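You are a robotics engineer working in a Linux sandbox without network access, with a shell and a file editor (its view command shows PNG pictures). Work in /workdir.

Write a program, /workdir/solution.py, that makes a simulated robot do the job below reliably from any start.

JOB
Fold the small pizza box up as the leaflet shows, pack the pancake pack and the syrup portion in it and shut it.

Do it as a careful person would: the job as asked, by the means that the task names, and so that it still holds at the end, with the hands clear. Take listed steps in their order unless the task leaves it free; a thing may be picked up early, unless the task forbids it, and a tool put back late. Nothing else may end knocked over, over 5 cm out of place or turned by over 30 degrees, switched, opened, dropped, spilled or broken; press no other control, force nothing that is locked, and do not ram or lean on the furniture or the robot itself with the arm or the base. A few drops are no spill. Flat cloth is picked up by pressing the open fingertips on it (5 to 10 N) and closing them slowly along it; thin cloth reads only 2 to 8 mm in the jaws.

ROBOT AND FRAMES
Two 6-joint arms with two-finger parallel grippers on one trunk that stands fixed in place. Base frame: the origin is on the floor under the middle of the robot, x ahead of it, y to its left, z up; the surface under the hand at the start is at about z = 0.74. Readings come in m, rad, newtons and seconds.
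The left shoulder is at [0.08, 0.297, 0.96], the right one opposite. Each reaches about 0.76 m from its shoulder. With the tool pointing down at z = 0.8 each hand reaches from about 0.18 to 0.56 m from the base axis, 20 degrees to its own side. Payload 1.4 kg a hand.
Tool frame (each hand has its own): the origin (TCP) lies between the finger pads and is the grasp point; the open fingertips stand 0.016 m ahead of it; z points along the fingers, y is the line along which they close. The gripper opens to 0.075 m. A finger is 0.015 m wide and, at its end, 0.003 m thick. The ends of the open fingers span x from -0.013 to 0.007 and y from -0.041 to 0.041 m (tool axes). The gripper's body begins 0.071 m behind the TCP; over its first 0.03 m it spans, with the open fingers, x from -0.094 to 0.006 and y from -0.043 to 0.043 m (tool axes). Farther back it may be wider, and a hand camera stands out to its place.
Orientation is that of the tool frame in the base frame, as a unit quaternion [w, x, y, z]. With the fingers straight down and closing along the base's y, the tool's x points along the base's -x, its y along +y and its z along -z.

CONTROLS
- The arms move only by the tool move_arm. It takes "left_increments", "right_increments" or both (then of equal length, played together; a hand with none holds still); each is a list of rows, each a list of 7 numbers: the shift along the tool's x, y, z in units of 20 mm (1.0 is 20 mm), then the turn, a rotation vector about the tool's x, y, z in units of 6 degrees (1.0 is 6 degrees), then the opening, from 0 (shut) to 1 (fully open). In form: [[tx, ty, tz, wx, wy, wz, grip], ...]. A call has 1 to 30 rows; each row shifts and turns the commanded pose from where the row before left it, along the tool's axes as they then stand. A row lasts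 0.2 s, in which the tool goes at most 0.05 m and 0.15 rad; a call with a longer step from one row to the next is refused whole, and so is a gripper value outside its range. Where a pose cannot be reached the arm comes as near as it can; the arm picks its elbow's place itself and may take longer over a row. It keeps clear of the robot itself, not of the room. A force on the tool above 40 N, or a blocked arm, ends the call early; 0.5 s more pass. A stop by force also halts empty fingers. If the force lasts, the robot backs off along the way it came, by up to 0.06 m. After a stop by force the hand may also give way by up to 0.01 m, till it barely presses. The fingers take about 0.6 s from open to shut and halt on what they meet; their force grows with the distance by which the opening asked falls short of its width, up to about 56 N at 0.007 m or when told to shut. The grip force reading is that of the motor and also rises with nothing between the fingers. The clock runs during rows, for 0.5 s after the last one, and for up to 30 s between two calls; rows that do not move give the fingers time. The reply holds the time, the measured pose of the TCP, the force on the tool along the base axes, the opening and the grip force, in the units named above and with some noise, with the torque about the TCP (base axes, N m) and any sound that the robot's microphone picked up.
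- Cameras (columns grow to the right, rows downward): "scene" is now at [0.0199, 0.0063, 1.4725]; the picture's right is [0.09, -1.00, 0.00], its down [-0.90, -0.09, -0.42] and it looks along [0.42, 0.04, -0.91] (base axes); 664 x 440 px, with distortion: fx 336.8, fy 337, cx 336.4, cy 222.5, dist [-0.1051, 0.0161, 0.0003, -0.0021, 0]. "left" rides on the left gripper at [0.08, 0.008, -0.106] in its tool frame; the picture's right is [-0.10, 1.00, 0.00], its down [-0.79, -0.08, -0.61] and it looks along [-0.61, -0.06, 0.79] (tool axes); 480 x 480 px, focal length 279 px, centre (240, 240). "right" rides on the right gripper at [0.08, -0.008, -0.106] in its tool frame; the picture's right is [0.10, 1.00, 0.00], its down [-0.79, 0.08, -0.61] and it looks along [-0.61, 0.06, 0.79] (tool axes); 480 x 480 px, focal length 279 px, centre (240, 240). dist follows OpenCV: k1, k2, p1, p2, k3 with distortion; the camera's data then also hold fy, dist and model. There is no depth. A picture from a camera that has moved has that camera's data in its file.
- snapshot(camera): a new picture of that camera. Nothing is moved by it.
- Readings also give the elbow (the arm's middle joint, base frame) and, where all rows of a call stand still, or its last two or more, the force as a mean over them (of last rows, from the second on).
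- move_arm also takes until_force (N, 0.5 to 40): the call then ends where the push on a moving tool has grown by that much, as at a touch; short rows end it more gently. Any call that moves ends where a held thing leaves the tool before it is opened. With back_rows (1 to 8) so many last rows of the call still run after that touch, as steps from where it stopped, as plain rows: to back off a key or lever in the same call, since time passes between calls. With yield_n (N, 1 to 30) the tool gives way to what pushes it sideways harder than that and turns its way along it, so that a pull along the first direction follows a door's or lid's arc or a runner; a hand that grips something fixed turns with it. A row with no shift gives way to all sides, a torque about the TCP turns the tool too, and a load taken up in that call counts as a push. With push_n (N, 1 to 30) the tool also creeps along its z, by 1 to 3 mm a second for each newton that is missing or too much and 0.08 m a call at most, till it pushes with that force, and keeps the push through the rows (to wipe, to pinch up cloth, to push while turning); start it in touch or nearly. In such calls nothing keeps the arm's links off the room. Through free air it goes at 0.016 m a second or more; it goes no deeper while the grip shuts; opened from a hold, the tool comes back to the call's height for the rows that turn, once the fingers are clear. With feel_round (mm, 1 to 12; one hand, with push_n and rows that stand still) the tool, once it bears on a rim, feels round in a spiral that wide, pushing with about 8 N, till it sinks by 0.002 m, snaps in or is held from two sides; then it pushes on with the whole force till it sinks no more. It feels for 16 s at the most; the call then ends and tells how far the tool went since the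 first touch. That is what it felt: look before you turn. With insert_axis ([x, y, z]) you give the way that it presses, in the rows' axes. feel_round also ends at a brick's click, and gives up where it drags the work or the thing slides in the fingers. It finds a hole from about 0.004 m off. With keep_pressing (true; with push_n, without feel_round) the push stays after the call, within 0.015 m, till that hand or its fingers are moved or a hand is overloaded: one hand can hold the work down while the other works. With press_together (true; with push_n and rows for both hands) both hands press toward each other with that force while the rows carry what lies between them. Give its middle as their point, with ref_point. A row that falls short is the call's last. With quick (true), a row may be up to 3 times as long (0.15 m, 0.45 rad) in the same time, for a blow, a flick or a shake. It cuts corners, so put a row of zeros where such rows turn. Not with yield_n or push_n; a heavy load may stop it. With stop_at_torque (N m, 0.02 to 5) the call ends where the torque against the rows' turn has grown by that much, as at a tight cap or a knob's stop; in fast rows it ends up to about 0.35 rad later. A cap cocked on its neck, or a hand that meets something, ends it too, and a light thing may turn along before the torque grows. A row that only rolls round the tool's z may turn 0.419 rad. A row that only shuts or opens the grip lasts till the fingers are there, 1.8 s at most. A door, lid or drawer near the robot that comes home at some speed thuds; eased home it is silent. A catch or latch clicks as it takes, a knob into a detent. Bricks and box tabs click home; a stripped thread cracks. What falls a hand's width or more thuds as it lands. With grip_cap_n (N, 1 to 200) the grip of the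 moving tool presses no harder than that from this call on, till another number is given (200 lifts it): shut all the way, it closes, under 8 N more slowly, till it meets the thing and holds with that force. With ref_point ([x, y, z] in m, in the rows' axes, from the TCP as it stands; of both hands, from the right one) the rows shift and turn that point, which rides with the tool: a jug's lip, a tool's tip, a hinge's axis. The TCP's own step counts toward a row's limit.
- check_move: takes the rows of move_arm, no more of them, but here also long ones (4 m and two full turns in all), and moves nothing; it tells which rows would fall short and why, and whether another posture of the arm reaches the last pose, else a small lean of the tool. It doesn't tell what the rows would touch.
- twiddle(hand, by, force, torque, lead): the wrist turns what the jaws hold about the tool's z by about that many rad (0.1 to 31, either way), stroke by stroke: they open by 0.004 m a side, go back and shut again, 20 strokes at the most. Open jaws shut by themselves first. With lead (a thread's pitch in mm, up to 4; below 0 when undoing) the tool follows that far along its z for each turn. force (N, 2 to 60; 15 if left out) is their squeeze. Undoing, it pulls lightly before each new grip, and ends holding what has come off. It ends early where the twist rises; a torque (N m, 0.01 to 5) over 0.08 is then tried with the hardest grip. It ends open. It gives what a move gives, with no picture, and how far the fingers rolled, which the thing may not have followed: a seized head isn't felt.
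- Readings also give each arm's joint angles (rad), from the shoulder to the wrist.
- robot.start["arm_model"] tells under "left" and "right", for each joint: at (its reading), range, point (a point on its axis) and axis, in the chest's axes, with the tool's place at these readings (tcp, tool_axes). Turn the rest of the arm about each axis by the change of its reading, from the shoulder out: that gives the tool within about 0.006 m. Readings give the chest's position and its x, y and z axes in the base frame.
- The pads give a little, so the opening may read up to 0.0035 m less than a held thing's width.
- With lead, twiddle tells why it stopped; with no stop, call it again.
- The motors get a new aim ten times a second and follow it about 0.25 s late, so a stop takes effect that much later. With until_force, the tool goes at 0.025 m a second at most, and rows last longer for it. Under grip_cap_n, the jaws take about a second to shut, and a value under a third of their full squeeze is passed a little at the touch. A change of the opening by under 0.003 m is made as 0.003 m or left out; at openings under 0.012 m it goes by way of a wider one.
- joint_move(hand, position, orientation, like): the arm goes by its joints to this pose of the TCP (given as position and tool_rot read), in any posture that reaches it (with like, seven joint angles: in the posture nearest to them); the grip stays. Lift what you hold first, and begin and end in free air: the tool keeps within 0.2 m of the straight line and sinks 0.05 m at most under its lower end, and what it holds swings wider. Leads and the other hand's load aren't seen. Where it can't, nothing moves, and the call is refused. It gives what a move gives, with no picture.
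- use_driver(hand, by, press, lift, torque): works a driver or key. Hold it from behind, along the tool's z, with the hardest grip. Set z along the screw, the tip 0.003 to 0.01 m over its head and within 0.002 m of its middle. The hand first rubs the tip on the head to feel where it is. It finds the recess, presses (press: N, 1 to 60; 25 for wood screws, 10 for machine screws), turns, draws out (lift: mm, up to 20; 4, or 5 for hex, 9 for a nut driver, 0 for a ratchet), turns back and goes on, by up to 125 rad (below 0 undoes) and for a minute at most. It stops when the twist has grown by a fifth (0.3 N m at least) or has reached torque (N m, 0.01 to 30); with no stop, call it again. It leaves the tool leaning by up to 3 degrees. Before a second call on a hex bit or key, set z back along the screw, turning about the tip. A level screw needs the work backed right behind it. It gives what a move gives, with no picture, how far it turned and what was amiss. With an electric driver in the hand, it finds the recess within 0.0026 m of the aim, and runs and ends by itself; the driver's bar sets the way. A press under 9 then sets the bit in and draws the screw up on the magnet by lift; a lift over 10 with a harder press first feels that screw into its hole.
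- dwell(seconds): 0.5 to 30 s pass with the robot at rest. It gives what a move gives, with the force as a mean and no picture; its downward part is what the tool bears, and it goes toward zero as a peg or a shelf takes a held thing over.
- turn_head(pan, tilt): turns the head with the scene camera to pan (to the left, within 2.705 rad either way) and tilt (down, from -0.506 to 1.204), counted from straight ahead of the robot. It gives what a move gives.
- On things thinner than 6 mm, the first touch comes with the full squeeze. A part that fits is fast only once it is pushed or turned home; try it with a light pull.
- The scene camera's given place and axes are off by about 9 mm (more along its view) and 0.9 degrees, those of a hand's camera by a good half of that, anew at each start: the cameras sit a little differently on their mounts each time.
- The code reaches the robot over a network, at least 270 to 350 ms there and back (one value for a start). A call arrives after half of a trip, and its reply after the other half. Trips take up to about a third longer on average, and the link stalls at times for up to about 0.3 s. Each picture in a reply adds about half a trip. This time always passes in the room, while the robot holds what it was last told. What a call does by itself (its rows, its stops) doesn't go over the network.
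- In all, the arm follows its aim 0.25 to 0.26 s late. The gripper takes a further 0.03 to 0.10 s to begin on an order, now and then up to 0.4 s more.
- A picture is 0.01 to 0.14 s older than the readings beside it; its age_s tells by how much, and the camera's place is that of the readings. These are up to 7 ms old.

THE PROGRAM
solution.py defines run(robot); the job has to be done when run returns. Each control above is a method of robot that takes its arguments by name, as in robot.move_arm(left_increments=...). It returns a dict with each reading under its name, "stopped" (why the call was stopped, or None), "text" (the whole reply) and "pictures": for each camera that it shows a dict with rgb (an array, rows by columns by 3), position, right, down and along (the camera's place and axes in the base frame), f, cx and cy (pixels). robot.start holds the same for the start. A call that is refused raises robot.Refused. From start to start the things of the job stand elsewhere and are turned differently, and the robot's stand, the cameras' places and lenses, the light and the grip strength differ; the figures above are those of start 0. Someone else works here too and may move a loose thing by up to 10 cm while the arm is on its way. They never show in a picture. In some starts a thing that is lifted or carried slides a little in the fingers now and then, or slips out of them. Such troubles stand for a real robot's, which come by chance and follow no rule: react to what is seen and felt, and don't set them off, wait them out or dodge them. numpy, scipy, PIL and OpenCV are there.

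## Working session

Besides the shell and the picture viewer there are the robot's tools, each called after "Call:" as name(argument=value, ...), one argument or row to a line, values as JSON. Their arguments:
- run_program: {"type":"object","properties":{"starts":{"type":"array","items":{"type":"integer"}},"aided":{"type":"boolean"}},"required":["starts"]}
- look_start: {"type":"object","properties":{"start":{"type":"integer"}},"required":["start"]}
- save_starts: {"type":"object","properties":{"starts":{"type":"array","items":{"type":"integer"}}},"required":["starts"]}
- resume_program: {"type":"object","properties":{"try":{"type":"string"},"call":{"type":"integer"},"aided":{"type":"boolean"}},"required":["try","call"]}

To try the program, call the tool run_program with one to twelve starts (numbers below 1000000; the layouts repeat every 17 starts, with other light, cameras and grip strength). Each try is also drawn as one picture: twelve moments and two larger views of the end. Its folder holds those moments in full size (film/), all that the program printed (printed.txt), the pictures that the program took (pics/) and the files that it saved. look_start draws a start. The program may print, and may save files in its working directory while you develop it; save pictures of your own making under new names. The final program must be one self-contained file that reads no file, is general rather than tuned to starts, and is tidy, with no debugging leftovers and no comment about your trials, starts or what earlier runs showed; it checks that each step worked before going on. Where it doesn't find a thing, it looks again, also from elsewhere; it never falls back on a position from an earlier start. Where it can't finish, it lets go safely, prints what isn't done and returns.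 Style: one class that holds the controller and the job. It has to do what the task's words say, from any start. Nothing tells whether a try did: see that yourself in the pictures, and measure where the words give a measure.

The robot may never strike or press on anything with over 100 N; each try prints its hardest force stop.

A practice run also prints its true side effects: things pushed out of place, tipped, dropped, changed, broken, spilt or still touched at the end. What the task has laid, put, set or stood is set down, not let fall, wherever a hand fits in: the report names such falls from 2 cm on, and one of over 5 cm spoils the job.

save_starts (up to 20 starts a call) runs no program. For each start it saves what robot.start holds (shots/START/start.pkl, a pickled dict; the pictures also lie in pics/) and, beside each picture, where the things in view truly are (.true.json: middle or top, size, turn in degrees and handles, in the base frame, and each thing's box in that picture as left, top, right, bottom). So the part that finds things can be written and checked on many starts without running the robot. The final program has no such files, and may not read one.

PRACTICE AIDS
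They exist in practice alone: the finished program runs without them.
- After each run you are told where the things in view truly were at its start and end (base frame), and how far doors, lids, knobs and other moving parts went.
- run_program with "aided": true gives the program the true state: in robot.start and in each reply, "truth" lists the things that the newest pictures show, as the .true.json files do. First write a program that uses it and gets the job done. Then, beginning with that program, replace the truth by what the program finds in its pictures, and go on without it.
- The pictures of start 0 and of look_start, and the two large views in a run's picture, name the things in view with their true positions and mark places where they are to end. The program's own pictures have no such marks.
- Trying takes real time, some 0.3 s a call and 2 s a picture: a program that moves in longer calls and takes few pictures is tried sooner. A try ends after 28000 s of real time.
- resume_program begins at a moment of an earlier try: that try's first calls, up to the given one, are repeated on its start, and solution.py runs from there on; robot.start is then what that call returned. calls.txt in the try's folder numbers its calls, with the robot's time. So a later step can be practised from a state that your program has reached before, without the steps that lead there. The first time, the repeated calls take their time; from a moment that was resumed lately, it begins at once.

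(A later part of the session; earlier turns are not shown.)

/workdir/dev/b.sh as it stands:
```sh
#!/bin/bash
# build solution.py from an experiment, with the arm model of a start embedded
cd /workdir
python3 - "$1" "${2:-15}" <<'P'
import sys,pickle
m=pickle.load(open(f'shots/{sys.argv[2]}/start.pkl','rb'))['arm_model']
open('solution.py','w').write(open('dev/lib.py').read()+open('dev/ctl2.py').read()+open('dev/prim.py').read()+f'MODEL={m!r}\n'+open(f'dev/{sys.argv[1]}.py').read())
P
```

```bash
cd /workdir; ls d2 d2/old; wc -l d2/*.py; cat d2/b.sh; cat d2/a_geom.py d2/b_path.py d2/c_card.py
```

```text
d2:
a_geom.py
b.sh
b_path.py
blk.py
c_card.py
c_vision.py
d_ctl.py
e1.py
e2.py
e_see.py
f_fold.py
g_lid.py
m.py
o.sh
old
ovl.py
q.sh
y_dev.py
zoff.py

d2/old:
a_geom.py
b_path.py
c_card.py
d_ctl.py
e1.py
e10.py
e11.py
e12.py
e13.py
e14.py
e15.py
e16.py
e17.py
e18.py
e19.py
e2.py
e20.py
e21.py
e3.py
e4.py
e5.py
e6.py
e7.py
e8.py
e9.py
f_fold.py
g_lid.py
y_dev.py
  129 d2/a_geom.py
   51 d2/b_path.py
   13 d2/blk.py
   48 d2/c_card.py
  222 d2/c_vision.py
  185 d2/d_ctl.py
    4 d2/e1.py
   11 d2/e2.py
  129 d2/e_see.py
  188 d2/f_fold.py
  101 d2/g_lid.py
   11 d2/m.py
   18 d2/ovl.py
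   61 d2/y_dev.py
   22 d2/zoff.py
 1193 total
#!/bin/bash
cd /workdir; cat d2/[a-y]_*.py d2/$1.py > solution.py; python3 -c "import ast;ast.parse(open('solution.py').read())"
"""Folds a small pizza box, packs it and shuts it. Lengths are in mm, angles in degrees unless named rad."""
import itertools

import cv2
import numpy as np
from scipy.optimize import least_squares
from scipy.spatial import cKDTree
from scipy.spatial.transform import Rotation

X, Y, Z = np.eye(3)
TABLE = 740.0


def vec(*v):
    return np.array(v, float)


def unit(v):
    return v / (np.linalg.norm(v, axis=-1, keepdims=True) + 1e-12)


def expm(rad):
    return Rotation.from_rotvec(rad).as_matrix()


def logm(R):
    return Rotation.from_matrix(R).as_rotvec()


def turn(axis, deg):
    return expm(np.multiply.outer(np.radians(deg), axis))


def wrap(deg):
    return (deg + 180) % 360 - 180


def down(heading, pitch=0, roll=0):
    """Tool axes with the fingers down, leaning by pitch toward heading and by roll to its left."""
    return turn(Z, heading) @ turn(Y, -pitch) @ turn(X, roll) @ np.diag([-1.0, 1, -1])


def apply(R, v):
    return (R @ v[..., None])[..., 0]


# ---- The arms. Joint angles are counted from: upper arm upright, forearm and tool straight ahead.
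FOOT = {"left": vec(60, 300, 960), "right": vec(60, -300, 960)}
SHOULDER, UPPER, FORE, WRIST = vec(20, 0, 0), vec(0, 0, 264), vec(245, 0, 60), vec(74, 0, 0)
HAND = vec(44, 0, 182.3)  # from the wrist to between the fingertips, in tool axes
TIP = vec(0, 0, 16)  # from the TCP to the same place
TOOL_AHEAD = np.array([[0.0, 0, 1], [0, 1, 0], [-1, 0, 0]])
LIMITS = np.radians([[-145, -88, -88, -88, -88, -118], [145, 118, 85, 88, 88, 118]])
STIFFNESS = vec(80, 80, 80, 10, 10, 10) * 1000  # N mm per rad
# Spheres round the arm: link (upper arm, forearm, wrist, hand from the fingertips), centre, radius.
HULL = np.array([
    (0, 0, 0, 60, 45), (0, 0, 0, 160, 42), (0, 0, 0, 264, 50),
    (1, 32, 0, 54, 38), (1, 113, 0, 56, 40), (1, 173, 0, 60, 34), (1, 245, 0, 66, 46),
    (2, 34, 0, 10, 34), (2, 68, 0, 70, 34), (2, 74, 0, 0, 36),
    (3, -46, 0, -150, 35), (3, -48, 0, -112, 32), (3, -90, 30, -104, 18), (3, -90, -30, -104, 18),
    (3, -45, 32, -102, 15), (3, -45, -32, -102, 15), (3, -5, 32, -100, 13), (3, -5, -32, -100, 13),
    (3, 88, 0, -131, 25), (3, 40, 0, -142, 12), (3, -20, 0, -68, 20)], float)
FINGERS = np.array([(0, 1, -6, 7), (-6, 4, -28, 11), (-14, 8, -52, 16), (-42, 16, -84, 12)], float)  # from the jaw's face
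RADII = np.r_[HULL[:, 4], FINGERS[:, 3], FINGERS[:, 3]]


def forward(hand, q):
    """Places and axes of the four links, and the joints' points and axes, for joint angles q (rad)."""
    about = lambda axis, i: expm(q[..., i, None] * axis)
    trunk = about(Z, 0)
    upper = trunk @ about(Y, 1)
    fore = upper @ about(Y, 2)
    wrist = fore @ about(Y, 3)
    tool = wrist @ about(Z, 4) @ about(X, 5) @ TOOL_AHEAD
    p1 = FOOT[hand] + trunk @ SHOULDER
    p2 = p1 + upper @ UPPER
    p3 = p2 + fore @ FORE
    p4 = p3 + wrist @ WRIST
    links = [(p1, upper), (p2, fore), (p3, wrist), (p4 + tool @ HAND, tool)]
    points = np.stack([FOOT[hand] + 0 * p1, p1, p2, p3, p4, p4], -2)
    axes = np.stack([trunk[..., 2]] + [trunk[..., 1]] * 3 + [wrist[..., 2], tool[..., 2]], -2)
    return links, points, axes


def inverse(hand, p, R):
    """Joint angles (rad) for a fingertip pose, and how many mm the stretched arm has to spare."""
    w = p - R @ HAND - FOOT[hand]
    q1 = np.arctan2(w[..., 1], w[..., 0])
    M = expm(-q1[..., None] * Z) @ R @ TOOL_AHEAD.T
    pitch = np.arctan2(-M[..., 2, 0], M[..., 0, 0])
    r = np.hypot(w[..., 0], w[..., 1]) - SHOULDER[0] - WRIST[0] * np.cos(pitch)
    z = w[..., 2] + WRIST[0] * np.sin(pitch)
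    a, b, d = UPPER[2], np.linalg.norm(FORE), np.hypot(r, z)
    q2 = np.arctan2(r, z) - np.arccos(np.clip((a * a + d * d - b * b) / (2 * a * d), -1, 1))
    q3 = np.arccos(np.clip((d * d - a * a - b * b) / (2 * a * b), -1, 1)) - np.arctan2(FORE[0], FORE[2])
    q5, q6 = np.arcsin(np.clip(M[..., 1, 0], -1, 1)), np.arctan2(-M[..., 1, 2], M[..., 1, 1])
    return np.stack([q1, q2, q3, pitch - q2 - q3, q5, q6], -1), a + b - d


def hull(hand, p, R, width):
    """The centres of the spheres round the arm and its fingers."""
    links = forward(hand, inverse(hand, p, R)[0])[0][:3] + [(p, R)]
    balls = [links[int(s[0])][0] + links[int(s[0])][1] @ s[1:4] for s in HULL]
    balls += [p + R @ (s[:3] * (1, side, 1)) + R[..., 1] * side * np.asarray(width)[..., None] / 2 for side in (1, -1) for s in FINGERS]
    return np.stack(balls, -2)


# An arm's flaws are the shifts of its foot, its joints' readings (rad) and its fingertips. Besides, it leans and sags.
USUAL_FLAWS = {hand: np.r_[2, -2 * side, -0.8, np.radians([0, -0.5, 0.55, 0, 0, 0]), 0, 0, 0] for hand, side in (("left", 1), ("right", -1))}
LEAN, SAG = turn(Y, -0.88), np.radians([0, 0.25, 0.05, 0.53, 0.64, 1.72]) / 1000


def sag(hand, q):
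    (*_, (p, R)), points, axes = forward(hand, q)
    return SAG * (np.cross((p + R @ vec(-30, 0, -110))[..., None, :] - points, -9.81 * Z) * axes).sum(-1)


def true_pose(hand, flaws, p, R):
    """Where the fingertips truly are when they are read at this pose."""
    q = inverse(hand, p, R)[0]
    p, R = forward(hand, q + flaws[3:9] + sag(hand, q))[0][3]
    return FOOT[hand] + flaws[:3] + (p + R @ flaws[9:] - FOOT[hand]) @ LEAN.T, LEAN @ R


def motor_angles(hand, flaws, p, R):
    """The joint readings at which the fingertips truly have this pose, and the reach to spare."""
    R = LEAN.T @ R
    q, spare = inverse(hand, FOOT[hand] + (p - FOOT[hand] - flaws[:3]) @ LEAN - R @ flaws[9:], R)
    return q - flaws[3:9] - sag(hand, q), spare

def step(p=None, R=None, **more):
    """A waypoint: the point `at` of the tool goes to p (or by `by`), bearing on the work with F and M."""
    return {k: v for k, v in dict(more, p=p, R=R).items() if v is not None}


def mirroring(axes):
    return vec(1, np.sign(np.linalg.det(axes)), 1)


def sample(start, steps, frame):
    """Rows (fingertip place, axes, wrench, opening) in the room for waypoints in a frame, which may be a mirrored one."""
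    origin, axes = frame
    p, R, wrench, width = start
    rows, mirror = [], mirroring(axes)
    for s in steps:
        at = mirror * s.get("at", 0)
        R1 = axes @ s["R"] * mirror if "R" in s else R
        a = p + R @ at
        b = origin + axes @ s["p"] if "p" in s else a + axes @ s.get("by", 0 * X)
        force = axes @ s.get("F", 0 * X)
        wrench1 = np.r_[force, np.cross(R1 @ at, force) + mirror[1] * axes @ s.get("M", 0 * X)]
        width, spin = s.get("width", width), logm(R.T @ R1)
        n = s.get("rows") or int(np.ceil(max(1, np.linalg.norm(b - a) / s.get("speed", 40), np.linalg.norm(spin) / 0.12,
                                             np.linalg.norm(force - wrench[:3]) / 4)))
        share = np.arange(1, n + 1)[:, None] / n
        for u, Q in zip(share, R @ expm(share * spin)):
            rows.append((a + (b - a) * u - Q @ at, Q, wrench + (wrench1 - wrench) * u, width))
        p, R, wrench, width = rows[-1]
    return rows


def columns(rows, n, which=range(4)):
    """Rows as arrays, the last one repeated till there are n."""
    return [np.array([row[i] for row in rows + rows[-1:] * (n - len(rows))]) for i in which]


def hinge(out, angle):
    """Direction along a panel that has risen by angle from pointing `out`, and its upper face's normal."""
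    c, s = np.cos(np.radians(angle)), np.sin(np.radians(angle))
    return out * c + Z * s, Z * c - out * s


ROOM = (0 * X, np.eye(3))
HANDS = ("left", "right")
OPEN = 75.0


class Unfinished(Exception):
    pass


# ---- The blank. Its frame has x toward the right side, y toward the lid and z up from the table.
def mirrored(points):
    return [(-x, y) for x, y in reversed(points)]


def symmetric(points):
    return points + mirrored(points)


SIDE = [(81.5, -83.2), (132.1, -83.2), (132.1, 83.2), (81.5, 83.2)]
BACK_EAR = [(84.5, 83.2), (130.2, 83.2), (130.2, 123), (120, 142), (84.5, 142)]
FRONT_EAR = [(x, -y) for x, y in reversed(BACK_EAR)]
WING = [(77.2, 144), (88, 147.5), (98, 155), (109, 170), (119.5, 192), (119.5, 277), (77.2, 293)]
# For each panel: the one it hangs on, a point of its crease, the way it points when flat, and its outline.
PANELS = {
    "floor": (None, None, None, symmetric([(81.5, -86.5), (81.5, 86.5)])),
    "RS": ("floor", (81.5, 0), X, SIDE), "LS": ("floor", (-81.5, 0), -X, mirrored(SIDE)),
    "RF": ("RS", (0, -83.2), -Y, FRONT_EAR), "LF": ("LS", (0, -83.2), -Y, mirrored(FRONT_EAR)),
    "RB": ("RS", (0, 83.2), Y, BACK_EAR), "LB": ("LS", (0, 83.2), Y, mirrored(BACK_EAR)),
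    "FW": ("floor", (0, -86.5), -Y, symmetric([(82.5, -137.5), (82.5, -86.5)])),
    "WT": ("FW", (0, -137.5), -Y, symmetric([(78.5, -144.4), (78.5, -137.5)])),
    "IW": ("WT", (0, -144.4), -Y, symmetric([(27, -192.4), (28, -195.4), (60, -195.4), (61.5, -192.4), (75.5, -192.4), (78.5, -144.4)])),
    "BW": ("floor", (0, 86.5), Y, symmetric([(81.5, 86.5), (81.5, 137.6)])),
    "LID": ("BW", (0, 137.6), Y, symmetric([(77.2, 137.6), (77.2, 300.7)])),
    "RW": ("LID", (77.2, 0), X, WING), "LW": ("LID", (-77.2, 0), -X, mirrored(WING)),
    "FL": ("LID", (0, 300.7), Y, symmetric([(71, 300.7), (60, 343)]))}


def placements(angle, box):
    """Where each panel's flat coordinates go, as a shift and a rotation, for these crease angles."""
    placed = {"floor": box}
    for name, (parent, point, out, _) in PANELS.items():
        if parent:
            (t, R), p, Q = placed[parent], vec(*point, 1.5), turn(np.cross(out, Z), angle[name])
            placed[name] = t + R @ (p - Q @ p), R @ Q
    return placed


def scatter(outline, gap=14):
    """Points all over a convex outline."""
    corners = np.c_[outline, np.full(len(outline), 1.5)]
    rim = np.concatenate([np.linspace(a, b, 2 + int(np.linalg.norm(b - a) / gap))[:-1] for a, b in zip(corners, np.roll(corners, -1, 0))])
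    grid = np.mgrid[-140:140:2 * gap, -200:350:2 * gap, 1.5:2].reshape(3, -1).T
    return np.r_[rim, [p for p in grid if cv2.pointPolygonTest(np.float32(outline), p[:2], False) > 0] or rim[:1]]


CARD = {name: scatter(panel[3]) for name, panel in PANELS.items()}
```

```bash
cd /workdir; cat d2/d_ctl.py d2/y_dev.py d2/zoff.py
```

```text
class PizzaBoxJob:
    def __init__(self, robot):
        self.robot, self.reply = robot, robot.start
        self.flaws = dict(USUAL_FLAWS)
        self.skew = {name: np.zeros(6) for name in ("scene", *HANDS)}  # true less given pose of each camera
        self.front, self.back = HANDS  # the hands at the front wall's end and at the lid's
        self.leaflet = self.edge = None
        self.box, self.angle, self.things = ROOM, dict.fromkeys(CREASES, 0.0), {}
        self.command, self.aim, self.mount, self.unsure = {}, {}, {}, set()
        for hand in HANDS:
            self.adopt(hand)
            (p, R), (c, C) = self.read(hand), given_pose(robot.start["pictures"][hand])
            self.mount[hand] = (c - p) @ R, R.T @ C

    # ---- Moving the arms

    def read(self, hand):
        w, *xyz = self.reply[hand + "_tool_rot"]
        R = Rotation.from_quat([*xyz, w]).as_matrix()
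        return 1000 * vec(*self.reply[hand + "_position"]) + R @ TIP, R

    def width(self, hand):
        return 1000 * self.reply[hand + "_grip_width"]

    def pose(self, hand):
        return true_pose(hand, self.flaws[hand], *self.read(hand))

    def adopt(self, hand):
        width = self.aim[hand][3] if hand in self.aim else min(OPEN, self.width(hand))
        self.command[hand] = self.read(hand)
        self.aim[hand] = (*self.pose(hand), np.zeros(6), width)

    def room(self, poses):
        """How many mm the arms keep from their limits, each other and what stands around, along the poses' last axis."""
        room, balls, n = {}, [], len(HULL)
        for hand, (p, R, width) in poses.items():
            q, spare = motor_angles(hand, self.flaws[hand], p, R)
            b = hull(hand, p, R, width)
            balls.append(b[..., :n, :])
            room[hand, "reach"] = 3 * spare
            room[hand, "joints"] = 150 * np.minimum(q - LIMITS[0], LIMITS[1] - q).min(-1)
            room[hand, "table"] = (b[..., 2] - TABLE - RADII)[..., :n - 1].min(-1)
            room[hand, "plate"] = (np.hypot(np.maximum(b[..., 0] - 152, 0), np.maximum(b[..., 2] - 848, 0)) - RADII)[..., 3:].min(-1) - 14
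            if self.leaflet:
                room[hand, "leaflet"] = (self.off_leaflet(b) - RADII).min(-1)
            for name in self.things:
                room[hand, name] = (self.off_thing(name, b) - RADII).min(-1)
        if len(balls) > 1:
            gaps = np.linalg.norm(balls[0][..., None, :] - balls[1][..., None, :, :], axis=-1)
            room["arms"] = (gaps - RADII[:n] - RADII[:n, None]).min((-1, -2)) - 5
        return {key: value.min(-1) for key, value in room.items()}

    def off_leaflet(self, points):
        origin, axes, size = self.leaflet
        return np.linalg.norm(np.maximum(np.abs((points - origin) @ axes) - size, 0), axis=-1)

    def off_thing(self, name, points):
        (origin, axes), half = self.things[name], SIZES[name] / 2
        return np.linalg.norm(np.maximum(np.abs((points - origin) @ axes - half * Z) - half, 0), axis=-1)

    def margins(self, rows):
        """The room along rows for one or both hands, the other hand staying where it is."""
        n = max(map(len, rows.values()))
        room = self.room({hand: columns(rows.get(hand, [self.aim[hand]]), n, (0, 1, 3)) for hand in HANDS})
        return {key: value for key, value in room.items() if key == "arms" or key[0] in rows}

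    def margin(self, rows):
        return min(self.margins(rows).values())

    def rows(self, hand, path, frame=None):
        """The rows of a path from its own first waypoint on."""
        return sample(self.aim[hand], [dict(path[0], rows=1)] + path[1:], frame or self.box)

    def choose(self, hand, make, *options, enough=20):
        """The first of the options for which the parts that `make` gives leave enough room, else the one that leaves most."""
        best = None
        for option in itertools.product(*options):
            room = self.margin({hand: self.rows(hand, sum(make(*option), []))})
            if best is None or room > best[0]:
                best = room, option
            if room >= enough:
                break
        self.note("choose", best)
        return best[1]

    def move(self, frame=None, cap=200, tag="", **paths):
        """Follows waypoints in the box's frame; tells whether the hands got to their end."""
        return self.play({h: sample(self.aim[h], path, frame or self.box) for h, path in paths.items()}, cap, tag)

    def play(self, rows, cap=200, tag=""):
        """The soft joints are wound up beyond each pose by as much as gives the forces asked for."""
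        self.audit(rows)
        n, goals = max(map(len, rows.values())), {}
        for hand, mine in rows.items():
            p, R, wrench, width = columns(mine, n)
            q = motor_angles(hand, self.flaws[hand], p, R)[0]
            (*_, (tip, _)), points, axes = forward(hand, q)
            torque = apply(np.cross(axes, tip[:, None] - points), wrench[:, :3]) + apply(axes, wrench[:, 3:])
            goals[hand] = list(zip(*forward(hand, np.clip(q + torque / STIFFNESS, *LIMITS))[0][3], width))
            self.aim[hand] = mine[-1]
        table = {hand: [] for hand in rows}
        for i in range(n):
            legs = {}
            for hand in rows:
                (p0, R0), (p1, R1, _) = self.command[hand], goals[hand][i]
                legs[hand] = p1 - R1 @ TIP - p0 + R0 @ TIP, logm(R0.T @ R1)
            k = 1 + int(max(max(np.linalg.norm(d) / 48, np.linalg.norm(w) / 0.145) for d, w in legs.values()))
            for hand, (d, w) in legs.items():
                for j in range(k):
                    shift = (self.command[hand][1] @ expm(w * j / k)).T @ d / k
                    table[hand].append([*map(float, np.r_[shift / 20, np.degrees(w) / k / 6, goals[hand][i][2] / OPEN])])
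                self.command[hand] = goals[hand][i][:2]
        for i in range(0, len(table[hand]), 30):
            self.reply = self.robot.move_arm(grip_cap_n=cap, **{h + "_increments": t[i:i + 30] for h, t in table.items()})
            halted = self.reply["stopped"] or any("out of reach" in key for key in self.reply)
            if halted:
                break
        self.show(rows, tag, halted)
        if halted:
            for hand in rows:
                self.adopt(hand)
                self.unsure.add(hand)
        return not halted

    def reseat(self, hand):
        """After a stop the command's whereabouts are lost; a move by the joints in free air sets it anew."""
        p, R = self.read(hand)
        p = p + 10 * Z
        *xyz, w = Rotation.from_matrix(R).as_quat()
        self.reply = self.robot.joint_move(hand=hand, position=((p - R @ TIP) / 1000).tolist(), orientation=[w, *xyz],
                                           like=self.reply[hand + "_joint angles"])
        self.adopt(hand)
        self.command[hand] = p, R
        self.unsure.discard(hand)

    def clearance(self, hand, rows):
        """For each row, how far the hand and the forearm stay from the card and the table."""
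        card = np.concatenate([t + CARD[name] @ Q.T for name, (t, Q) in placements(self.angle, self.box).items()])
        balls = hull(hand, *columns(rows, len(rows), (0, 1, 3)))[:, 4:]
        return (np.minimum(cKDTree(card).query(balls)[0], balls[..., 2] - TABLE) - RADII[4:]).min(1)

    def route(self, hand, start, end):
        """Rows through free air: away from the start, across by the joints, and in to the end."""
        rest = (*forward(hand, np.radians([0, 10, -10, 65, 0, 0]))[0][3], np.zeros(6), end[3])

        def across(a, b):
            q0, q1 = inverse(hand, *a[:2])[0], inverse(hand, *b[:2])[0]
            n = 2 + int(max(np.abs(q1 - q0).max() / 0.11, np.linalg.norm(b[0] - a[0]) / 38))
            return [(p, R, np.zeros(6), end[3]) for p, R in zip(*forward(hand, np.linspace(q0, q1, n)[1:])[0][3])]

        def exits(row):
            ways = [sample(row, [step(by=up * Z - back * row[1][:, 2], speed=25)], ROOM)
                    for up, back in ((0, 0), (30, 0), (0, 40), (70, 0), (40, 50), (120, 0), (0, 100), (80, 80), (180, 0))]
            floor, room = min(self.clearance(hand, [row])[0], 25) - 6, min(self.margin({hand: [row]}), 10) - 6
            return [way for way in ways if self.clearance(hand, way).min() >= floor and self.margin({hand: way}) >= room] or ways[:1]

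        options = [(leave, via, enter) for leave in exits(start) for enter in exits(end) for via in ([], [rest])]
        best = None
        for leave, via, enter in sorted(options, key=lambda o: len(o[0]) + 14 * len(o[1]) + len(o[2])):
            stops = [leave[-1], *via, enter[-1]]
            middle = sum((across(a, b) for a, b in zip(stops, stops[1:])), [])
            room = min(self.clearance(hand, middle).min() - 15, self.margin({hand: middle}))
            if best is None or room > best[0]:
                best = room, leave + middle + enter[-2::-1] + [end]
            if room >= 8:
                break
        self.note("route", round(best[0]), len(best[1])) if best[0] < 8 else 0
        return best[1]

    def travel(self, hand, goal, frame=None, cap=200):
        for _ in range(3):
            if hand in self.unsure:
                self.move(ROOM, cap, **{hand: [step(by=Z * max(10, TABLE + 80 - self.aim[hand][0][2]))]})
                self.reseat(hand)
            if self.play({hand: self.route(hand, self.aim[hand], self.rows(hand, [goal], frame)[0])}, cap, "travel"):
                return
        raise Unfinished("the way is blocked")

    def park(self, *hands):
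        for hand in hands:
            side = np.sign(FOOT[hand][1])
            goal = step(vec(270, 420 * side, 960), down(30 * side, 5), width=OPEN)
            if np.linalg.norm(self.aim[hand][0] - goal["p"]) > 25:
                self.travel(hand, goal, ROOM)

import pickle,time
np.set_printoptions(precision=0,suppress=True,linewidth=200)
SHORT={'right side':'RS','left side':'LS','right front ear':'RF','left front ear':'LF','right back ear':'RB','left back ear':'LB','front wall':'FW','wall top':'WT','inner wall':'IW','back wall':'BW','lid':'LID','right lid wing':'RW','left lid wing':'LW','lid flap':'FL'}
def out(*a): open('out.txt','a').write(' '.join(map(str,a)).replace('. ',' ').replace('.]',']').replace('np.float64','').replace('np.int64','')+'\n')
def I(v): return '['+' '.join(str(int(round(x))) for x in v)+']'
class Dev(PizzaBoxJob):
    def __init__(s,robot):
        s.logs=[]; s.T={k:0 for k in SHORT.values()}; s.tr={}; s.ncall=0; s.fresh=set(); s.front,s.back=HANDS
        class Rb:
            start=robot.start; Refused=robot.Refused
            def __getattr__(_,k):
                def f(**a):
                    r=getattr(robot,k)(**a); s.ncall+=1; s.absorb(r); s.last=r; return r
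                return f
        s.absorb(robot.start)
        PizzaBoxJob.__init__(s,Rb())
    def absorb(s,r):
        s.fresh=set()
        for t in r.get('truth') or []:
            n=t['name'].replace('small pizza box ',''); s.tr[n]=t; s.fresh.add(SHORT.get(n,n))
            if n in SHORT: s.T[SHORT[n]]=t['now']
    def trueangles(s):
        sw={'RS':'LS','RF':'LF','RB':'LB','RW':'LW'}; sw.update({v:k for k,v in sw.items()})
        return dict(s.T) if s.front=='left' else {sw.get(k,k):v for k,v in s.T.items()}
    def truebox(s):
        t=s.tr['small pizza box']; return vec(t['centre'][0]*1000,t['centre'][1]*1000,TABLE),turn(Z,t['yaw'])*(1 if s.front=='left' else vec(-1,1,1))
    def memo(s): return pickle.loads(pickle.dumps({k:v for k,v in vars(s).items() if k not in('robot','logs','reply','last')}))
    def look(s,name):
        v=PizzaBoxJob.look(s,name)
        s.logs.append(dict(cam=name,n=s.ncall,pic=s.last['pictures'][name],r={k:x for k,x in s.reply.items() if k not in('pictures','truth','arm_model','text')},memo=s.memo()))
        return v
    def state(s):
        t=s.tr.get('small pizza box')
        if not t: return ''
        return 'box%s y%.0f%s '%(I(s.truebox()[0][:2]),t['yaw'],' t%s z%s'%(t['tilt'],t['centre'][2]) if t['tilt'] else '')+' '.join('%s%.0f'%(k,v) for k,v in s.trueangles().items() if abs(v)>1.9)
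    def note(s,*a): out('  #',*a)
    def audit(s,rows):
        m=s.margins(rows); bad={('%s %s'%(k[0][0],k[1]) if k!='arms' else k):int(v) for k,v in m.items() if v<5}
        if bad: out('  tight',bad)
    def show(s,rows,tag,halted):
        r=s.reply; s.logs.append(dict(tag=tag,n=s.ncall,memo=s.memo(),r={k:v for k,v in r.items() if k not in('pictures','truth','text')}))
        if tag in('','travel') and not halted: return
        o='%s[%d]'%(tag,s.ncall); c,B=s.box
        for h in rows:
            p,R=s.pose(h); o+=' %s%s e%s F%s'%(h[0],I((p-c)@B),I((p-s.aim[h][0])@B),I(-vec(*r[h+'_ft_force'])@B))
            if s.width(h)>.5: o+=' w%.0f/%.0f'%(s.width(h),r[h+'_finger_force'])
            e=np.degrees(logm(R@s.aim[h][1].T))@B
            if abs(e).max()>2.5: o+=' r'+I(e)
        ex=[(k[:25],str(r[k])[:70]) for k in r if k not in s.robot.start and not any(w in k for w in('allow','mean','so far'))]
        out(o,'|',s.state(),ex or '',r['stopped'] or '')
    def resume(s,run,n):
        import glob
        l=[l for l in pickle.load(open(glob.glob('/workdir/runs/%s*/log.pkl'%run)[0],'rb')) if l['n']<=n][-1]
        vars(s).update(l['memo']); s.ncall=n
    def save(s): pickle.dump(s.logs,open('log.pkl','wb'))
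def run(robot):
    j=Dev(robot); t=time.time()
    try: experiment(j)
    except Unfinished as e: out('UNFINISHED',e)
    finally: out('END robot %.0f s, real %.0f s, cpu %.0f s, calls %d'%(j.reply['time_s'],time.time()-t,time.process_time(),j.ncall)); j.save()
# offline job object
import glob,pickle
src=''.join(open(f).read() for f in sorted(glob.glob('/workdir/d2/[a-y]_*.py')))
exec(compile(src,'src','exec'),globals())
def out(*a): pass
def offline(n=15):
    class Rb: start=pickle.load(open(f'/workdir/shots/{n}/start.pkl','rb')); Refused=Exception
    j=Dev(Rb()); side={'left':1,'right':-1}
    for h in HANDS: j.aim[h]=(vec(270,420*side[h],960),down(30*side[h],5),np.zeros(6),75)
    return j
def replay(l,j=None):
    "the job as it stood at a logged look, and that view"
    keep=j is not None
    j=j or offline(15)
    if not keep: 
        m=pickle.loads(pickle.dumps(l['memo']))
        if 'tr' not in m: m['tr']=m.pop('things'); m['angle'].pop('floor')
        vars(j).update(m)
    j.reply=l['r']
    class Rb:
        def snapshot(_,camera): return dict(pictures={camera:l['pic']})
    j.robot=Rb(); return j,PizzaBoxJob.look(j,l['cam'])
```

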